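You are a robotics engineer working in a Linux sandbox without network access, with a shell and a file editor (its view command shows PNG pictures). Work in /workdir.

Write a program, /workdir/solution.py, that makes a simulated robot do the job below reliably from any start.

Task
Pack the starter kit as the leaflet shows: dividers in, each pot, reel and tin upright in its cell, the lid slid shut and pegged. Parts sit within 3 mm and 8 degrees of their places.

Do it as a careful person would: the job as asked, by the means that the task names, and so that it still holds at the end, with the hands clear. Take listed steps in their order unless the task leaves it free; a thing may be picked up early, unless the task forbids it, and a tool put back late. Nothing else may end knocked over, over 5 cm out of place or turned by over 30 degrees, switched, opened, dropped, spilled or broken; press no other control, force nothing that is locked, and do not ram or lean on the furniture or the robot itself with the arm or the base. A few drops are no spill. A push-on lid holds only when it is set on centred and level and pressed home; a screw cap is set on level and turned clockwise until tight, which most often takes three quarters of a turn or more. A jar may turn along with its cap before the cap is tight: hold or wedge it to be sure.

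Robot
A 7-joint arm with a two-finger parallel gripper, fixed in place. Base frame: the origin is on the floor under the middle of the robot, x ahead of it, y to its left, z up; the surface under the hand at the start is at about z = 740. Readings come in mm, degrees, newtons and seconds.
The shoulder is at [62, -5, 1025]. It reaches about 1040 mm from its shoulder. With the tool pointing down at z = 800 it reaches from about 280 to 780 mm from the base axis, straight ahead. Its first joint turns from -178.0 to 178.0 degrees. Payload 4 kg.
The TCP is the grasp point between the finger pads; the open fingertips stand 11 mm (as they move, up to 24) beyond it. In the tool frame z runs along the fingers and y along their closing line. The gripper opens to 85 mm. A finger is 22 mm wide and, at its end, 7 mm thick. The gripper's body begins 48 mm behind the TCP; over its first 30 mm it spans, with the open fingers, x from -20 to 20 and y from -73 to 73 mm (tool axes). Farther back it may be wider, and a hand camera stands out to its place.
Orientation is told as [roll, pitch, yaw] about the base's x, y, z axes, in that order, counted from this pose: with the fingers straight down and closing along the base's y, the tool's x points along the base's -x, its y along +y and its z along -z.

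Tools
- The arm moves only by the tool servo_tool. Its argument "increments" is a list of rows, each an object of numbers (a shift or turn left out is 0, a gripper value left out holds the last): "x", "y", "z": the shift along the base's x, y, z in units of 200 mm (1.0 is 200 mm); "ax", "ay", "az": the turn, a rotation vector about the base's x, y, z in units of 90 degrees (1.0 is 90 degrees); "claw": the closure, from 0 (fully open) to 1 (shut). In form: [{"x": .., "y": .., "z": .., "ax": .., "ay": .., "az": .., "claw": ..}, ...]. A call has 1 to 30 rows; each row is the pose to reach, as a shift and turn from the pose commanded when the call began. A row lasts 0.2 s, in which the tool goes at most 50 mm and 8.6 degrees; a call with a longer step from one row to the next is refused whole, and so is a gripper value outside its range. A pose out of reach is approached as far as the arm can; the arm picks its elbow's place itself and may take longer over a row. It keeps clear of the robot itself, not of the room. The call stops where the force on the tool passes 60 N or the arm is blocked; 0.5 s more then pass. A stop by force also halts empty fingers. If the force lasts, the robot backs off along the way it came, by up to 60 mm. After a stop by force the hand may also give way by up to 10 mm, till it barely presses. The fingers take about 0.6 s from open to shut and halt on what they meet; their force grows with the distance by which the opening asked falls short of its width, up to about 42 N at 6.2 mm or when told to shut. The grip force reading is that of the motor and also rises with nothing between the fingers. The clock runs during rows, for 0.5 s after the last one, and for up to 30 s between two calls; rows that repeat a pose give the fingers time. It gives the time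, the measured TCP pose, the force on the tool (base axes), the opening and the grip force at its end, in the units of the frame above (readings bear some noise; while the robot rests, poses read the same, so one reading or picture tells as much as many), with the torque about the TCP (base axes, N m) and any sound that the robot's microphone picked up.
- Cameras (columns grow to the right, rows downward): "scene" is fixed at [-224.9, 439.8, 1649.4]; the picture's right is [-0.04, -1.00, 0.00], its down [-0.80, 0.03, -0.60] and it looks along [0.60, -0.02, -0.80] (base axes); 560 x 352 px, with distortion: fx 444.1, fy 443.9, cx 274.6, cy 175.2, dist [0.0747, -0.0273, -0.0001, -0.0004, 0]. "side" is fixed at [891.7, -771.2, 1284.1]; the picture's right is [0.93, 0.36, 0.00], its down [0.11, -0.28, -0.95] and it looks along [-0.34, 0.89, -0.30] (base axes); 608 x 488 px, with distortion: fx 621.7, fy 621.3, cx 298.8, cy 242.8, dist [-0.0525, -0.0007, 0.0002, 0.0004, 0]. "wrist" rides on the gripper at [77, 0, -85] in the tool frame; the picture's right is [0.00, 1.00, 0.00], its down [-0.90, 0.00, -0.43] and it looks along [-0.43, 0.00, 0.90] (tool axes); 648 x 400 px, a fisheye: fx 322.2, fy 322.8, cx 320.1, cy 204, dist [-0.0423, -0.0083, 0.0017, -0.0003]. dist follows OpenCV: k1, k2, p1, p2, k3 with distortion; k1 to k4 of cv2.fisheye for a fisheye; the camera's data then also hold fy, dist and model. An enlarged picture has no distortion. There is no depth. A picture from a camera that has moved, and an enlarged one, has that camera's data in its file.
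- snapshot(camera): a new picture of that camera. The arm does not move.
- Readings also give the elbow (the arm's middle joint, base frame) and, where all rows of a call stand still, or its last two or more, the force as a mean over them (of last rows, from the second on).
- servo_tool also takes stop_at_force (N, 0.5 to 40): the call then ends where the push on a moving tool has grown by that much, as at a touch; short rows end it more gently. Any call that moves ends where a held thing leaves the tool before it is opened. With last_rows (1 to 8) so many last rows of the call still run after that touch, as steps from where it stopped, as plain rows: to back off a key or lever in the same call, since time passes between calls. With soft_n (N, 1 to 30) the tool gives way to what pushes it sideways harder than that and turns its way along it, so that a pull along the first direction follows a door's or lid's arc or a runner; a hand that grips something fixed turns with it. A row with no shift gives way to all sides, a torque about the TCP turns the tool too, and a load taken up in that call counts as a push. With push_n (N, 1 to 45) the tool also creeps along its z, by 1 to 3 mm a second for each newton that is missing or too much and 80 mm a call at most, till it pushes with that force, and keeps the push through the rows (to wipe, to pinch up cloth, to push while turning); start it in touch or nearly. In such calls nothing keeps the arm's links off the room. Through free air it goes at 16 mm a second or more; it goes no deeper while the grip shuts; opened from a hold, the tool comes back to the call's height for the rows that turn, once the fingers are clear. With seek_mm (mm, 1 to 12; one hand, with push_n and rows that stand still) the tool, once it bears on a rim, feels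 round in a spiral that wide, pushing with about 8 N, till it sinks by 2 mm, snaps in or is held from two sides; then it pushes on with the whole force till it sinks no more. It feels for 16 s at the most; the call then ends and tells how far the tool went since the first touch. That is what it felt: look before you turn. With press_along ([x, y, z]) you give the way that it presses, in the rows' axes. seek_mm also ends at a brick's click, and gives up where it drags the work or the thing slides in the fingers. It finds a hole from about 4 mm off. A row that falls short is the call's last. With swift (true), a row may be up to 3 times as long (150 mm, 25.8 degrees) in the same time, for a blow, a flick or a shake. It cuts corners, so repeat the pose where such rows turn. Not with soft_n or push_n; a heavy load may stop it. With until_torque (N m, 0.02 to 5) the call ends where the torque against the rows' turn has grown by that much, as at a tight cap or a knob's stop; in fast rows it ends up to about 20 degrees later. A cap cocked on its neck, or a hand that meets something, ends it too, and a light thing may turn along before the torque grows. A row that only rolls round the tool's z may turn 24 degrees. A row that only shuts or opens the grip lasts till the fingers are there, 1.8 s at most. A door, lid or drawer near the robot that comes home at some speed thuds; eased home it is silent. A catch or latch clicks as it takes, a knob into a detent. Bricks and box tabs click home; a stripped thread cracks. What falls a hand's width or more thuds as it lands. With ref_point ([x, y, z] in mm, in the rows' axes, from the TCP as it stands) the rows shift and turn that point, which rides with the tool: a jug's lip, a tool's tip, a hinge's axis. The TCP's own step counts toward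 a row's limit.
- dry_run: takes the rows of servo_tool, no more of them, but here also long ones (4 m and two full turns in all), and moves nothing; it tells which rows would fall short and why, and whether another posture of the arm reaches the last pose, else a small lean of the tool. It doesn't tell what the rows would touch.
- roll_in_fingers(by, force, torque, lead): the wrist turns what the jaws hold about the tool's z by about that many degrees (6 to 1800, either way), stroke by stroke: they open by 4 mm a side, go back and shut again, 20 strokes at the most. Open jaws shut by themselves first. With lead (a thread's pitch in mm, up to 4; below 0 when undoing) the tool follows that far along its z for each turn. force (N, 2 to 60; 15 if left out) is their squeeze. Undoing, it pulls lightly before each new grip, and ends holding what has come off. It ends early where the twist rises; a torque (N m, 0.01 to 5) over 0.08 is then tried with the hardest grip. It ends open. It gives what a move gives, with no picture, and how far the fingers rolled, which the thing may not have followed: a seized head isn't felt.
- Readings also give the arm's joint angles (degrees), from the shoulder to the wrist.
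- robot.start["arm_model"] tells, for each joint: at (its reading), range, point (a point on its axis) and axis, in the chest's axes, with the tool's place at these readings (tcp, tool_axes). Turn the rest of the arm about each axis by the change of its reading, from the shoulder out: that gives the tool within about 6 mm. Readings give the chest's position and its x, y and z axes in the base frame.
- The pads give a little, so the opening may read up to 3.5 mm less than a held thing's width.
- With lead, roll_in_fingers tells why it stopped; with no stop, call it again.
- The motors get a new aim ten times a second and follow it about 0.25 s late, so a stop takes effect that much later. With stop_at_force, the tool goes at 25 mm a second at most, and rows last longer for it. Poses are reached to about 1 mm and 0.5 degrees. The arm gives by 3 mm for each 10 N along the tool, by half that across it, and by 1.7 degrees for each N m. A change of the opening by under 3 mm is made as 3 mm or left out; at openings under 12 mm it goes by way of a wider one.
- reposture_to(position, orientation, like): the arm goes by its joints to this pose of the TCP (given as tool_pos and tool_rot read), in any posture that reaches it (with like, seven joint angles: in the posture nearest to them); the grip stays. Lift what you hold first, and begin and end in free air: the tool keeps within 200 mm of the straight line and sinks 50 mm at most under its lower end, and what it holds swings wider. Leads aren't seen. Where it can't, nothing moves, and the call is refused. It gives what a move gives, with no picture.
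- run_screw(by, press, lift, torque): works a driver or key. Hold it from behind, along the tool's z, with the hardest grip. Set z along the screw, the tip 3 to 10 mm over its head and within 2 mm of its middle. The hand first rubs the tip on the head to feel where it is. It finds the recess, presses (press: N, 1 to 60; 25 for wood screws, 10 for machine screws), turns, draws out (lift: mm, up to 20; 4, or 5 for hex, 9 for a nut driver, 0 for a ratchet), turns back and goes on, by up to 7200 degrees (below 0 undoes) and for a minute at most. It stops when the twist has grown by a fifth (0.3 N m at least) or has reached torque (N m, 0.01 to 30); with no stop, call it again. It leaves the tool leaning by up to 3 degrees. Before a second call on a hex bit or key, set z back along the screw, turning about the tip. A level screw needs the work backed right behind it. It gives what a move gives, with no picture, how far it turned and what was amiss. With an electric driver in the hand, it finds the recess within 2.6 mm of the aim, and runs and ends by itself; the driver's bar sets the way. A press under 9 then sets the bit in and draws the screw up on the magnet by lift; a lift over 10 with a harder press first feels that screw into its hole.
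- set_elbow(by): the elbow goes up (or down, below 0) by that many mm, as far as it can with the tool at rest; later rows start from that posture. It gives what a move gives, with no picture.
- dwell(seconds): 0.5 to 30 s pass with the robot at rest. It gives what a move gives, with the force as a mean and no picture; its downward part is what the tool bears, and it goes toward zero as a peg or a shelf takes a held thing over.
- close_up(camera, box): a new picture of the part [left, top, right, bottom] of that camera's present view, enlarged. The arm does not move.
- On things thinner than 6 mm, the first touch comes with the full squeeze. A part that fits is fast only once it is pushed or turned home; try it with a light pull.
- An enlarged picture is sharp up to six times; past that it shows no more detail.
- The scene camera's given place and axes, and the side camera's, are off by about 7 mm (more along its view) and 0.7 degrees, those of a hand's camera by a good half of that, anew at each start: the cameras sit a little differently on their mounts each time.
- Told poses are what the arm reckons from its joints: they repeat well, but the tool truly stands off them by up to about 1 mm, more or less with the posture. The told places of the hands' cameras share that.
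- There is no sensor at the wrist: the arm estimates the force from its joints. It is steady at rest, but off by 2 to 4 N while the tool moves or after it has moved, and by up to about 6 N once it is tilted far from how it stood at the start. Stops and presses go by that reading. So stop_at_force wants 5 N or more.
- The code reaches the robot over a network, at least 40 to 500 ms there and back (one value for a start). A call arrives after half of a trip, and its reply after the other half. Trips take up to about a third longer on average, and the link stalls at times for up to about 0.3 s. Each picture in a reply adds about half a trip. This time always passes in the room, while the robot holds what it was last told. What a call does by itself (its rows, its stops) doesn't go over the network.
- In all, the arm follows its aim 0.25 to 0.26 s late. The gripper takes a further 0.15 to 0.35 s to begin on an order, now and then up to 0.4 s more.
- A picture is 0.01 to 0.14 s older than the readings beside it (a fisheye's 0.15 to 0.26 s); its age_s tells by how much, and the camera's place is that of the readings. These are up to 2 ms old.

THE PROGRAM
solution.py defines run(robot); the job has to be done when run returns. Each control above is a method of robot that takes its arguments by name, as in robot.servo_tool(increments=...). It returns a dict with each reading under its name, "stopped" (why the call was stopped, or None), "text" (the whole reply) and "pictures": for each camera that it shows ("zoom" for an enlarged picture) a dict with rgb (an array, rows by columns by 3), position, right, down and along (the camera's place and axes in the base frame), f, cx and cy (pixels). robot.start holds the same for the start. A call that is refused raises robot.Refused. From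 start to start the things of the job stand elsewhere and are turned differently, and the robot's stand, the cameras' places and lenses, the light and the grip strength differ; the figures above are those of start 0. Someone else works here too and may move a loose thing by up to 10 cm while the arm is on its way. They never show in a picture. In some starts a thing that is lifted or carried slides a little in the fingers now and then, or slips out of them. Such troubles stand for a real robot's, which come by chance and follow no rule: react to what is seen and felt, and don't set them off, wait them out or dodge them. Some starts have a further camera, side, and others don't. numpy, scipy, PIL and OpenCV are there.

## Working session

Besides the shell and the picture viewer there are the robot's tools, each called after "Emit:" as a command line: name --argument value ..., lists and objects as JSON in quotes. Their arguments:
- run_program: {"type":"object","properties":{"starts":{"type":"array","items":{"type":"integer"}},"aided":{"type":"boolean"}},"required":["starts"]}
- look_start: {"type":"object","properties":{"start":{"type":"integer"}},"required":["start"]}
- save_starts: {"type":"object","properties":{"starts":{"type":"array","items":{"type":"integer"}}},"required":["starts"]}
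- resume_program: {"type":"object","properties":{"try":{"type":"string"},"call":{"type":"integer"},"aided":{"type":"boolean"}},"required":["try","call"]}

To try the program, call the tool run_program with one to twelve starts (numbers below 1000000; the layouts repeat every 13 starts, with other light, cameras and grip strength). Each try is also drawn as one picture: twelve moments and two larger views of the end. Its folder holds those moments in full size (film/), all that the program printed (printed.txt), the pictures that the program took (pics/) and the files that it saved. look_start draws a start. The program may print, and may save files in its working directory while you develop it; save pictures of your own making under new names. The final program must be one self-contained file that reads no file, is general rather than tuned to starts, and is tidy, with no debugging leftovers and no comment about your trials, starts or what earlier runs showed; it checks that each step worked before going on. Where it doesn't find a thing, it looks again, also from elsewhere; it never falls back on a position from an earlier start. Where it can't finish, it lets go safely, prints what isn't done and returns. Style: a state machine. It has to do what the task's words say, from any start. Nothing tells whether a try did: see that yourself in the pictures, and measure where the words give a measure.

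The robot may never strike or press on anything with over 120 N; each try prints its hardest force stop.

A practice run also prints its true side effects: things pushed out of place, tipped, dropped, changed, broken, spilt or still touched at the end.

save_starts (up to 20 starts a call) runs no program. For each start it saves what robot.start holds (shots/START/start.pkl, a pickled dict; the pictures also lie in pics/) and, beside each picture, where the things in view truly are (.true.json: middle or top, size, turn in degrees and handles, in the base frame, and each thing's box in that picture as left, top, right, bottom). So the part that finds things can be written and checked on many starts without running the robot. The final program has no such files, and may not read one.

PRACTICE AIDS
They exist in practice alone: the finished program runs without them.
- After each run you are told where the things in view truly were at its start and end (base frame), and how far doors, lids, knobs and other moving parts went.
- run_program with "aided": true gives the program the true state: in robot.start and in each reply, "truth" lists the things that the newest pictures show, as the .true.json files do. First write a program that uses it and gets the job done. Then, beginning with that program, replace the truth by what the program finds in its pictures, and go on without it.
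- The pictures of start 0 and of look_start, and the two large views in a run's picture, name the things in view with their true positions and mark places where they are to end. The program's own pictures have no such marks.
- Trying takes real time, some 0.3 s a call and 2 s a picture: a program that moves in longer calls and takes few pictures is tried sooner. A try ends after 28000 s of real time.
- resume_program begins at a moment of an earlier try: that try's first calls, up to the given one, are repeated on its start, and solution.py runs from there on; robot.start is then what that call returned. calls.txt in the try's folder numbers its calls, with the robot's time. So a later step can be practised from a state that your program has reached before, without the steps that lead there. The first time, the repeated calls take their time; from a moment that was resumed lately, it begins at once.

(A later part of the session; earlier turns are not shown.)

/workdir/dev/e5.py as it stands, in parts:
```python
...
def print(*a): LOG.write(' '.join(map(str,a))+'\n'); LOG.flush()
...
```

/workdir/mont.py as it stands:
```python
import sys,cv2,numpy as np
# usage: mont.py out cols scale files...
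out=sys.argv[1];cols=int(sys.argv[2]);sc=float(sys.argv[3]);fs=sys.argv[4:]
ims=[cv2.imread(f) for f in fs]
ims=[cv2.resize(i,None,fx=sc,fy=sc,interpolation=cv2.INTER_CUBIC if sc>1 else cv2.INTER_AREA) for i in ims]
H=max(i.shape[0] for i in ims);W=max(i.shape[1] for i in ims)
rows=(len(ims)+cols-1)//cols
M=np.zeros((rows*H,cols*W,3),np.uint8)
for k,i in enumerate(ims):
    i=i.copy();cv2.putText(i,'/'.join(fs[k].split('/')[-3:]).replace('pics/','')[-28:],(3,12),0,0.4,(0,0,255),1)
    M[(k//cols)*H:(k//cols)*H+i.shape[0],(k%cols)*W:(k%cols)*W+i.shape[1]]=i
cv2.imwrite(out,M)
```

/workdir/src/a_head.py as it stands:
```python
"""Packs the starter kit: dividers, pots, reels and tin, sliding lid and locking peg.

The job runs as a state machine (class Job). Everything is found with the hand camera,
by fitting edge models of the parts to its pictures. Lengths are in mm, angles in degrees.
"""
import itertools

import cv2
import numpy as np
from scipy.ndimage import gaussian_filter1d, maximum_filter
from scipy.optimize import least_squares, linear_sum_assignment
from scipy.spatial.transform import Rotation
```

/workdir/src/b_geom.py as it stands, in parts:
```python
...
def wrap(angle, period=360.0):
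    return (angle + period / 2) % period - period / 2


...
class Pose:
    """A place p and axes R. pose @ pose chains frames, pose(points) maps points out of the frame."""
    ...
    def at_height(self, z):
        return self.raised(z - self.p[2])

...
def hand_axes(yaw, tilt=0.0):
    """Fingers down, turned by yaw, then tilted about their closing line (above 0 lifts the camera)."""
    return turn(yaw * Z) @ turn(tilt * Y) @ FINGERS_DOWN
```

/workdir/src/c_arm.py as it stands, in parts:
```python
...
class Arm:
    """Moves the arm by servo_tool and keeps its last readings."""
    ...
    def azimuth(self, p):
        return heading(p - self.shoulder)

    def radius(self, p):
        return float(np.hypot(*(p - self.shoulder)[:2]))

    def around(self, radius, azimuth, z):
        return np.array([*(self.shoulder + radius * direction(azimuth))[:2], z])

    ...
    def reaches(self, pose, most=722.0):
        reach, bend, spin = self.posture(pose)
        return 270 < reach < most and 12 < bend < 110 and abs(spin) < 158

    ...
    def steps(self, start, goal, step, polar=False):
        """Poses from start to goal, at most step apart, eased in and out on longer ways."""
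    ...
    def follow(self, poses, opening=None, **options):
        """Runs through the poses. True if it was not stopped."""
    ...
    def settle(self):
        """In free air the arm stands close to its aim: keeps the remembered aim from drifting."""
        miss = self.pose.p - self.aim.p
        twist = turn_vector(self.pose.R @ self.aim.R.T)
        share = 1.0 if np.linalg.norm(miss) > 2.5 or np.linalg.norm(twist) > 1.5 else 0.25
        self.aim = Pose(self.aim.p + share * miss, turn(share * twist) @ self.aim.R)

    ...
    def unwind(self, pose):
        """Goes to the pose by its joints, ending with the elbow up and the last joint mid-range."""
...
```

```bash
cd /workdir && python mont.py v/m.png 4 0.7 runs/005_start5/pics/{075,081,087,093,099,105,111,117,123,129,134,140}_zoom.png; python mont.py v/m2.png 3 0.9 runs/004_start5/pics/{003_wrist,011_zoom,031_zoom,041_zoom,046_zoom,055_zoom}.png
```

```text
(no output)
```

View /workdir/v/m.png

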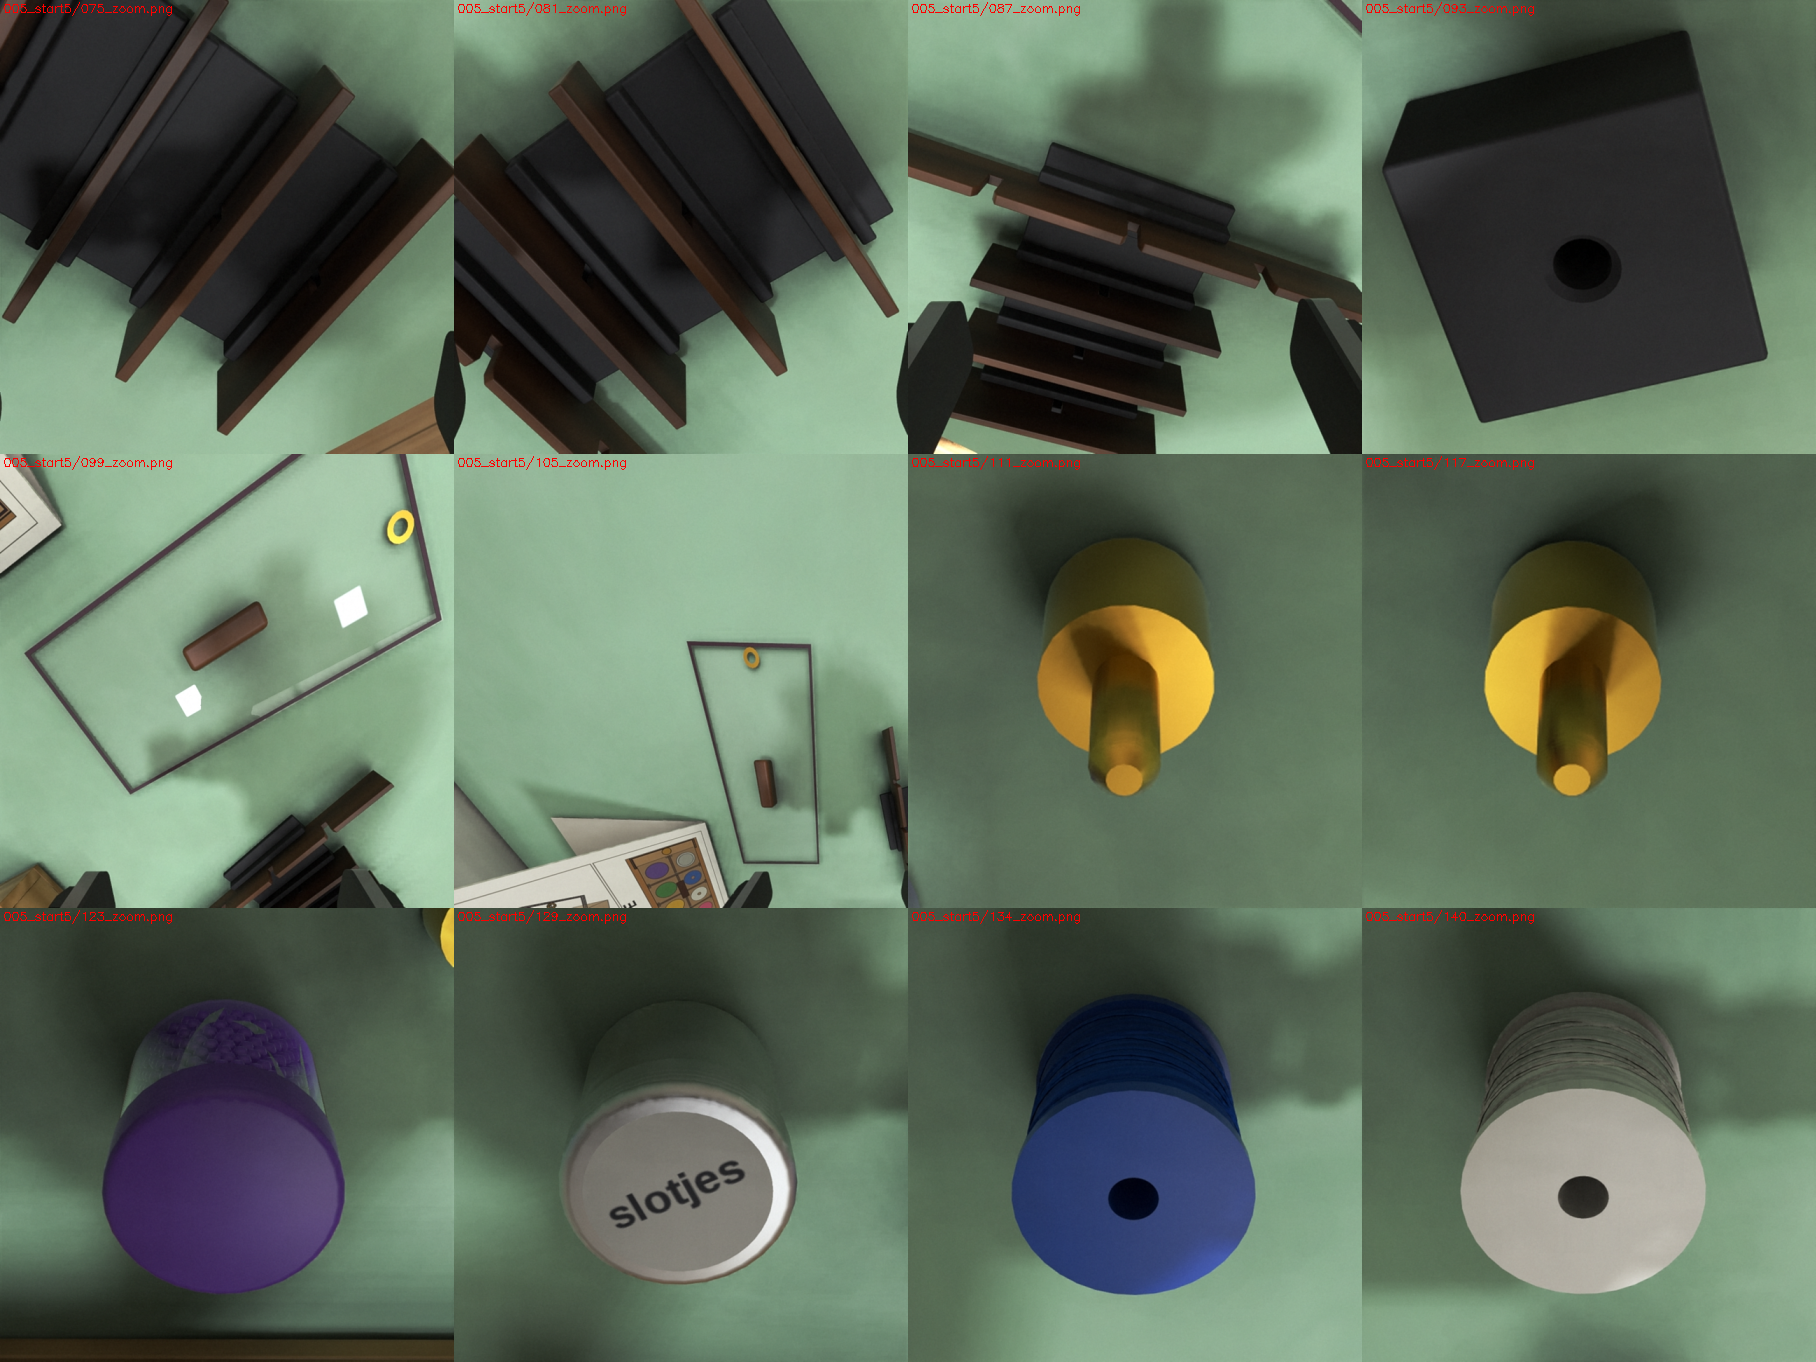

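View /workdir/v/m2.png

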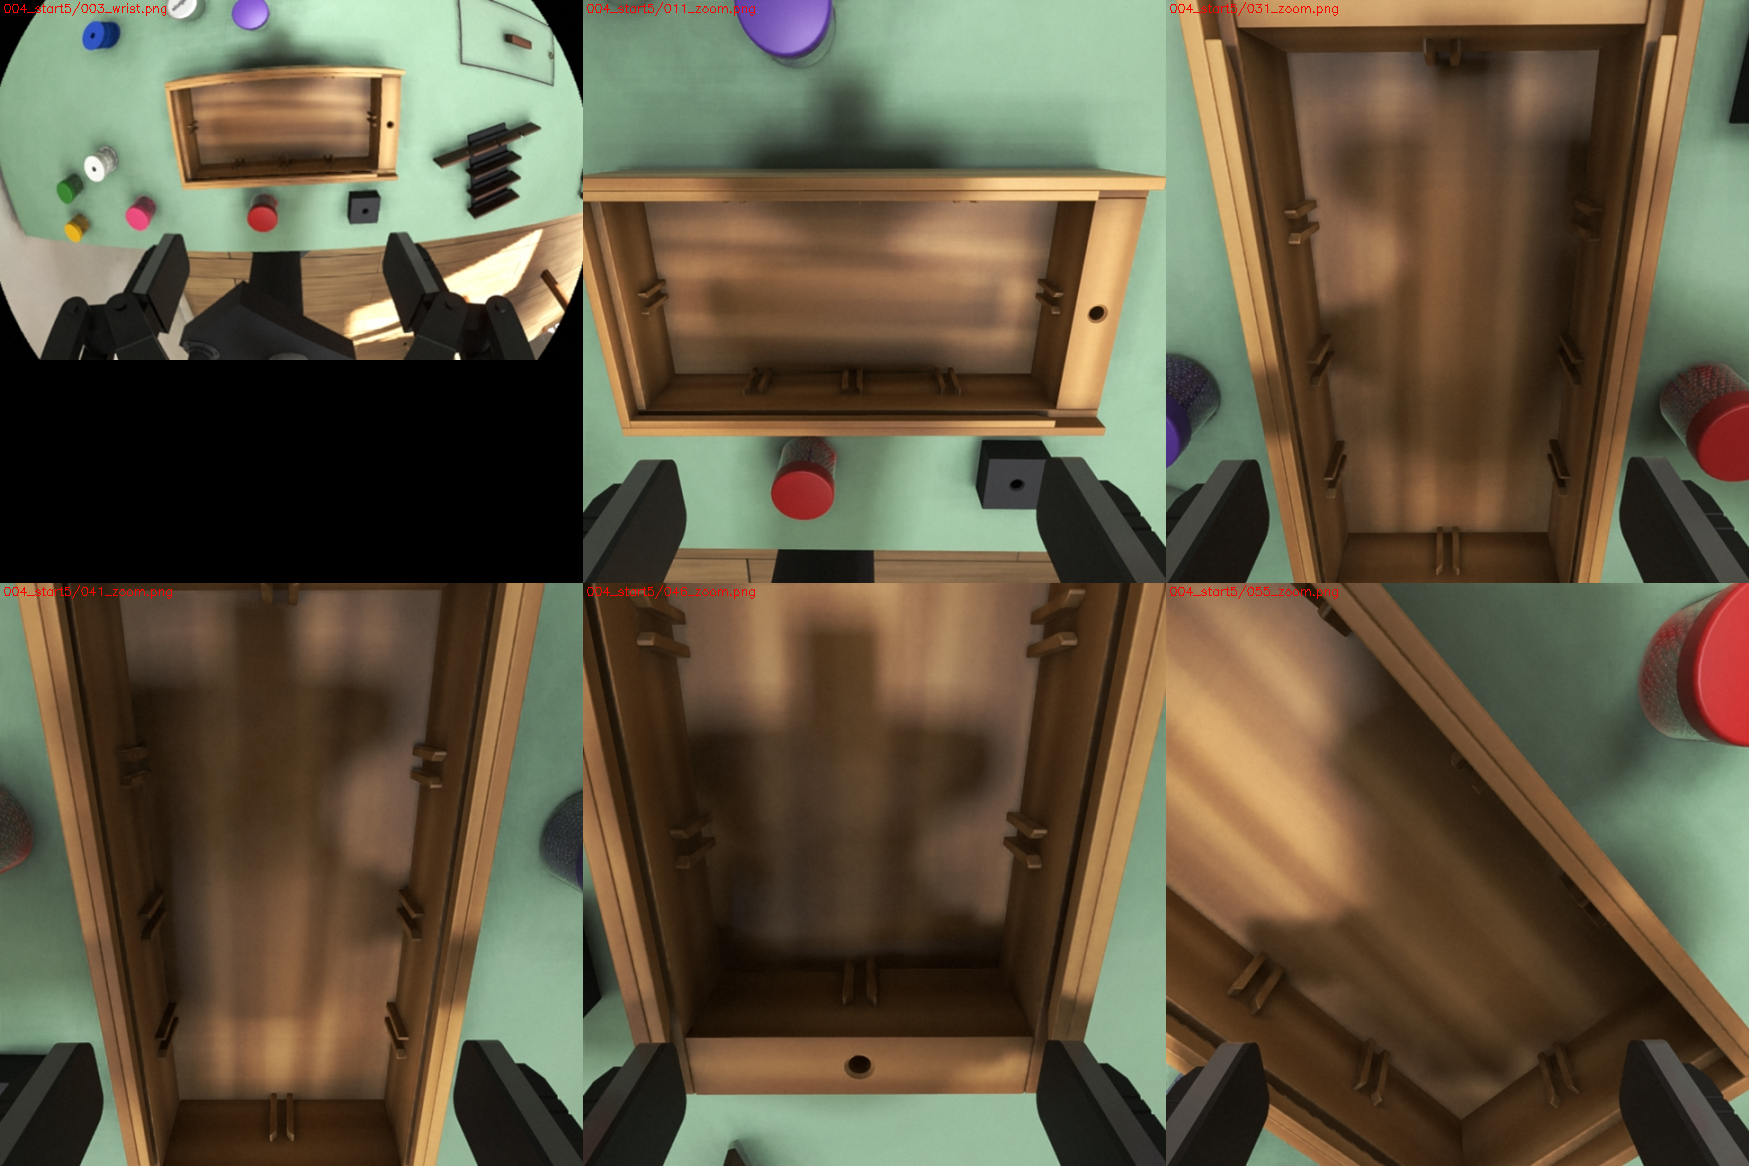

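```bash
cd /workdir && python - <<'E'
import pickle,numpy as np,json,glob
L=pickle.load(open('runs/005_start5/log.pkl','rb'))
print({k:v for k,v in L[11]['pic'].items() if k!='rgb'})
print({k:v for k,v in L[12]['pic'].items() if k!='rgb'})
for k in range(13):
    s=pickle.load(open(f'shots/{k}/start.pkl','rb')); c=s['pictures']['scene']
    p=np.array(c['position']);a=np.array(c['along']); h=p+a*(740-p[2])/a[2]
    print(k,np.round(h),round(np.degrees(np.arctan2(h[1],h[0]-60))),round(np.hypot(h[1],h[0]-60)), round(np.degrees(np.arctan2(s['tool_pos'][1],s['tool_pos'][0]-60))))
E
cat runs/007_start*/log.txt runs/007_start*/printed.txt runs/008_start*/log.txt 2>/dev/null | grep -v '\[\]$' | cut -c1-260 | head -40; grep -h -i leaflet -r runs/*/printed.txt runs/*/calls.txt | head -3
```

```text
{'position': array([697. ,  97. , 915.1]), 'right': array([ 0.1509, -0.9885,  0.004 ]), 'down': array([-0.8943, -0.1348,  0.4266]), 'along': array([-0.4212, -0.068 , -0.9044]), 'f': 322.2, 'cx': 320.1, 'cy': 204.0, 'fy': 322.8, 'dist': array([-0.0423, -0.0083,  0.0017, -0.0003]), 'model': 'fisheye', 'age_s': 0.247}
{'position': array([697.1,  96.9, 915.3]), 'right': array([ 0.1509, -0.9885,  0.0041]), 'down': array([-0.8945, -0.1348,  0.4263]), 'along': array([-0.4209, -0.068 , -0.9045]), 'f': 862.3, 'cx': 317.7, 'cy': 317.3, 'age_s': 0.246}
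0 [450. 413. 740.] 47 568 30
1 [618. 448. 740.] 39 715 75
2 [468. 509. 740.] 51 652 62
3 [463. 345. 740.] 41 531 23
4 [444. 429. 740.] 48 575 29
5 [383. 297. 740.] 43 439 11
6 [596. 334. 740.] 32 631 32
7 [480. 433. 740.] 46 603 85
8 [571. 372. 740.] 36 632 78
9 [481. 394. 740.] 43 577 26
10 [532. 201. 740.] 23 513 25
11 [497. 455. 740.] 46 631 80
12 [620. 392. 740.] 35 683 0
MOVED 22.9 divider rack [551.0, 255.0, 746.0] [410.0, 325.0, 751.0] -54.0 -45.0 hand [492.4 476.  880. ]
MOVED 26.9 peg block [410.0, 325.0, 751.0] [551.0, 255.0, 746.0] -45.0 -54.0 hand [506.8 222.8 879.7]
MOVED 51.0 divider rack [551.0, 255.0, 746.0] [410.0, 325.0, 751.0] -54.0 -45.0 hand [492.  475.9 880.2]
MOVED 54.8 peg block [410.0, 325.0, 751.0] [551.0, 255.0, 746.0] -45.0 -54.0 hand [535.6 243.7 880.7]
MOVED 65.2 divider rack [551.0, 255.0, 746.0] [694.0, 675.0, 873.0] -54.0 -50.0 hand [436.  582.1 900. ]
MOVED 68.9 red bead pot [437.0, 582.0, 760.0] [489.0, 634.0, 760.0] -34.0 -29.0 hand [435.7 582.7 793.1]
MOVED 68.9 starter kit leaflet [694.0, 675.0, 873.0] [410.0, 325.0, 751.0] -50.0 -45.0 hand [435.7 582.7 793.1]
MOVED 72.1 peg block [410.0, 325.0, 751.0] [694.0, 675.0, 873.0] -45.0 -50.0 hand [436.3 582.3 823.6]
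red bead pot [-18. -72.  33.] t0 y31 w0.0 ['lift@72 [-18. -72.  63.] t0 y31 w0.0 ', "LOST {'name': 'red bead pot', 'centre': [489.0, 634.0, 760.0], 'size': [38.0, 38.0, 40.0], 'yaw': -29.0, 'tilt': 0, 'foot_top_z': [740.0, 780.0]}"]
MOVED 77.7 starter kit leaflet [694.0, 675.0, 873.0] [410.0, 325.0, 751.0] -50.0 -45.0 hand [193.1 477.3 900.7]
yellow bead pot [ 1. -0. 34.] t0 y-45 w37.2 ['carry@89 [ 2. -1. 37.] t0 y-44 w37.2 ']
MOVED 10.1 peg block [445.0, 219.0, 751.0] [619.0, 99.0, 746.0] -45.0 -40.0 hand [584.4  57.8 900.1]
MOVED 20.5 divider rack [619.0, 99.0, 746.0] [445.0, 219.0, 751.0] -40.0 -45.0 hand [494.8 374.3 880. ]
MOVED 24.5 peg block [445.0, 219.0, 751.0] [619.0, 99.0, 746.0] -45.0 -40.0 hand [584.5  57.5 880.6]
MOVED 42.9 divider rack [619.0, 99.0, 746.0] [445.0, 219.0, 751.0] -40.0 -45.0 hand [494.6 374.7 879.9]
MOVED 46.9 peg block [445.0, 219.0, 751.0] [618.0, 99.0, 746.0] -45.0 -40.0 hand [606.8  85.  879.6]
MOVED 56.2 divider rack [618.0, 99.0, 746.0] [445.0, 219.0, 751.0] -40.0 -45.0 hand [356.4 295.6 900.6]
MOVED 107.1 green bead pot [212.0, 505.0, 760.0] [156.0, 525.0, 760.0] -115.0 -116.0 hand [212.8 505.1 838.1]
MOVED 12.3 peg block [410.0, 325.0, 751.0] [551.0, 255.0, 746.0] -45.0 -54.0 hand [507.1 222.8 900.5]
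MOVED 23.1 divider rack [551.0, 255.0, 746.0] [410.0, 325.0, 751.0] -54.0 -45.0 hand [493.  475.8 879.8]
MOVED 26.9 peg block [410.0, 325.0, 751.0] [550.0, 254.0, 746.0] -45.0 -54.0 hand [507.  222.8 880.3]
MOVED 45.7 divider rack [550.0, 254.0, 746.0] [410.0, 325.0, 751.0] -54.0 -45.0 hand [492.8 476.1 880.2]
short divider [ 0. -0. 24.] t0 y-179 w4.1 ['carry@46 [-6. 65. 98.] t81 y-115 w0.0 stopped in row 10: the held thing left the tool; the commanded pose is now the measured one', "LOST {'name': 'short divider', 'centre': [549.0, 509.0, 782.0], 'size': [103.0, 4.0
MOVED 54.2 peg block [410.0, 325.0, 751.0] [694.0, 675.0, 873.0] -45.0 -50.0 hand [436.8 581.8 900.4]
MOVED 57.6 starter kit leaflet [694.0, 675.0, 873.0] [410.0, 325.0, 751.0] -50.0 -45.0 hand [437.2 581.9 793.3]
MOVED 60.6 peg block [410.0, 325.0, 751.0] [694.0, 675.0, 873.0] -45.0 -50.0 hand [436.8 582.  823.9]
MOVED 64.0 starter kit leaflet [694.0, 675.0, 873.0] [410.0, 325.0, 751.0] -50.0 -45.0 hand [492.6 475.8 880.5]
MOVED 67.2 peg block [410.0, 325.0, 751.0] [694.0, 675.0, 873.0] -45.0 -50.0 hand [436.6 581.7 879.6]
MOVED 76.5 starter kit leaflet [694.0, 675.0, 873.0] [410.0, 325.0, 751.0] -50.0 -45.0 hand [194.1 476.3 899.7]
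pink bead pot [-1. -1. 33.] t0 y-20 w37.7 ['back@143 [ 0. -1. 36.] t0 y-25 w37.2 ']
white thread reel [ 0.  0. 33.] t0 y97 w37.2 ['back@174 [-0. -1. 36.] t0 y98 w37.2 ']
MOVED 10.3 peg block [481.0, 325.0, 751.0] [670.0, 184.0, 746.0] -45.0 -48.0 hand [630.4 147.7 899.3]
MOVED 21.4 divider rack [670.0, 184.0, 746.0] [481.0, 325.0, 751.0] -48.0 -45.0 hand [503.7 471.6 879.7]
MOVED 25.9 peg block [481.0, 325.0, 751.0] [670.0, 184.0, 746.0] -45.0 -48.0 hand [629.7 147.7 880.1]
MOVED 45.1 divider rack [670.0, 184.0, 746.0] [481.0, 325.0, 751.0] -48.0 -45.0 hand [503.9 471.8 879.9]
MOVED 49.6 peg block [481.0, 325.0, 751.0] [671.0, 184.0, 746.0] -45.0 -48.0 hand [657.1 171.7 879.8]
MOVED 62.2 divider rack [671.0, 184.0, 746.0] [481.0, 325.0, 751.0] -48.0 -45.0 hand [298.5 468.6 898.9]
white thread reel [ 0.  1. 33.] t0 y-39 w37.6 ['back@166 [-41. -16. 100.] t0 y-43 w0.0 stopped in row 4: the held thing left the tool; the commanded pose is now the measured one', "LOST {'name': 'white thread reel', 'centre': [479.0, 484.0, 768.0], 'size': [38
MOVED 11.1 peg block [410.0, 184.0, 751.0] [534.0, 95.0, 746.0] -45.0 -73.0 hand [481.7  79.2 900.2]
MOVED 20.9 divider rack [534.0, 95.0, 746.0] [410.0, 184.0, 751.0] -73.0 -45.0 hand [436.5 300.3 880.1]
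MOVED 68.9 starter kit leaflet [694.0, 675.0, 873.0] [410.0, 325.0, 751.0] -50.0 -45.0 hand [435.7 582.7 793.1]
MOVED 77.7 starter kit leaflet [694.0, 675.0, 873.0] [410.0, 325.0, 751.0] -50.0 -45.0 hand [193.1 477.3 900.7]
MOVED 57.6 starter kit leaflet [694.0, 675.0, 873.0] [410.0, 325.0, 751.0] -50.0 -45.0 hand [437.2 581.9 793.3]
```

```bash
cd /workdir && df -h . | tail -1 && du -sh runs && cat runs/005_start5/pics/075_zoom.json; ls runs/005_start5/pics | head -12
cat > dev/spy.py <<'E'


import pickle, time, traceback, builtins
np.set_printoptions(suppress=True, precision=1, linewidth=220)
LOG = open('log.txt', 'w')
class Spy:
    me = None
    def __init__(s, robot):
        s.r = robot; s.start = robot.start; s.Refused = robot.Refused; s.truth = robot.start.get('truth', []); s.last = robot.start
        s.pics = []; s.tag = ''; s.n = 0; Spy.me = s; s.state = robot.start
    def __getattr__(s, n):
        def f(**k):
            r = getattr(s.r, n)(**k); s.truth = r.get('truth', s.truth); s.last = r; s.n += 1
            if 'tool_pos' in r: s.state = r
            for cam, p in r.get('pictures', {}).items():
                s.pics.append(dict(n=s.n, tag=s.tag, cam=cam, pic={a: b for a, b in p.items() if a != 'rgb'}, truth=s.truth,
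                                   **{a: s.state[a] for a in ('tool_pos', 'tool_rot', 'width', 'time_s')}))
                pickle.dump(s.pics, open('pics.pkl', 'wb'))
            return r
        return f
def print(*a):
    s = Spy.me
    LOG.write(('[%d %.0fs] ' % (s.n, s.state['time_s']) if s else '') + ' '.join(map(str, a)) + '\n'); LOG.flush()
def true(name): return [t for t in Spy.me.truth if name in t['name']]
E
cat > dev/e6.py <<'E'
def run(robot):
    robot=Spy(robot); a=Arm(robot)
    c=robot.start['pictures']['scene']; mid=a.azimuth(c['position']+c['along']*(740-c['position'][2])/c['along'][2])
    def snap(tag): robot.tag=tag; return robot.snapshot(camera='wrist')['pictures']['wrist']
    def zoom(tag,box=(174,20,474,320)): robot.tag=tag; return robot.close_up(camera='wrist',box=list(box))
    offs=[-32,0,32]
    if a.azimuth(a.pose.p)>mid: offs=offs[::-1]
    for k,o in enumerate(offs):
        P=Pose(a.around(540,mid+o,1070),hand_axes(mid+o-180,20))
        if k==0: a.unwind(P)
        else: a.follow(a.steps(a.aim,P,45,True))
        snap('survey'); print(a.joints,a.pose.p-P.p)
    def go(P,h=960):
        a.follow(a.steps(a.aim,a.aim.at_height(max(h,a.aim.p[2])),45)+a.steps(a.aim.at_height(max(h,a.aim.p[2])),P.at_height(h),45,True)+a.steps(P.at_height(h),P,40)); a.settle()
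    b=true('kit box')[0]; B=np.array(b['centre']); az=a.azimuth(B)
    P=Pose(a.around(600,az+8,1080),hand_axes(az+8-180,55)); a.follow(a.steps(a.aim,P,45,True)); snap('leaflet'); zoom('leaflet',(124,0,524,300))
    a.follow(a.steps(a.aim,Pose(a.around(500,az,1000),hand_axes(az-180)),45,True))
    for dy,z in [(0,930),(-100,900),(-50,870),(50,900),(100,870)]:
        go(Pose([B[0],B[1],z],hand_axes(az-180+dy)),z); zoom('box',(144,0,504,300))
    def lookat(p,d,tag,box=(174,20,474,320)):
        az=a.azimuth(p)
        for tilt in (10,20,30,40,50,60):
            R=hand_axes(az-180,tilt); P=Pose(p-R@(np.array([77,0,-85])+d*np.array([-.3,0,.954])),R)
            if a.reaches(P): break
        go(P); zoom(tag,box)
    t=true('short div')[1]; lookat(np.array(t['centre']),260,'rack',(144,0,504,300))
    for t in (true('short div')[0],true('long div')[0]):
        y=t['yaw']+(180 if abs(wrap(t['yaw']-a.azimuth(np.array(t['centre']))))<90 else 0)
        go(Pose([*t['centre'][:2],840],hand_axes(y)),880); zoom(t['name'],(144,0,504,300))
    lookat(np.array(true('lid')[0]['centre']),270,'lid',(144,0,504,300))
    lookat(np.array(true('locking')[0]['centre']),200,'peg',(244,70,404,230))
    for n in ('tin','white','green'):
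        t=true(n)[0]
        if a.radius(np.array(t['centre']))<700:
            go(Pose([*t['centre'][:2],850],hand_axes(a.azimuth(np.array(t['centre']))-90)),900); zoom(n,(224,110,424,310))
E
cat src/a_head.py src/b_geom.py src/c_arm.py dev/spy.py dev/e6.py > solution.py
```

```text
/dev/vda        252G  1.7G   80G   3% /
176M	runs
{"position": [697.1, 96.9, 915.3], "right": [0.1509, -0.9885, 0.0041], "down": [-0.8945, -0.1348, 0.4263], "along": [-0.4209, -0.068, -0.9045], "f": 862.3, "cx": 317.7, "cy": 317.3, "age_s": 0.246}000_scene.json
000_scene.png
000_side.json
000_side.png
000_wrist.json
000_wrist.png
049_side.json
049_side.png
052_zoom.json
052_zoom.png
053_wrist.json
053_wrist.png
```

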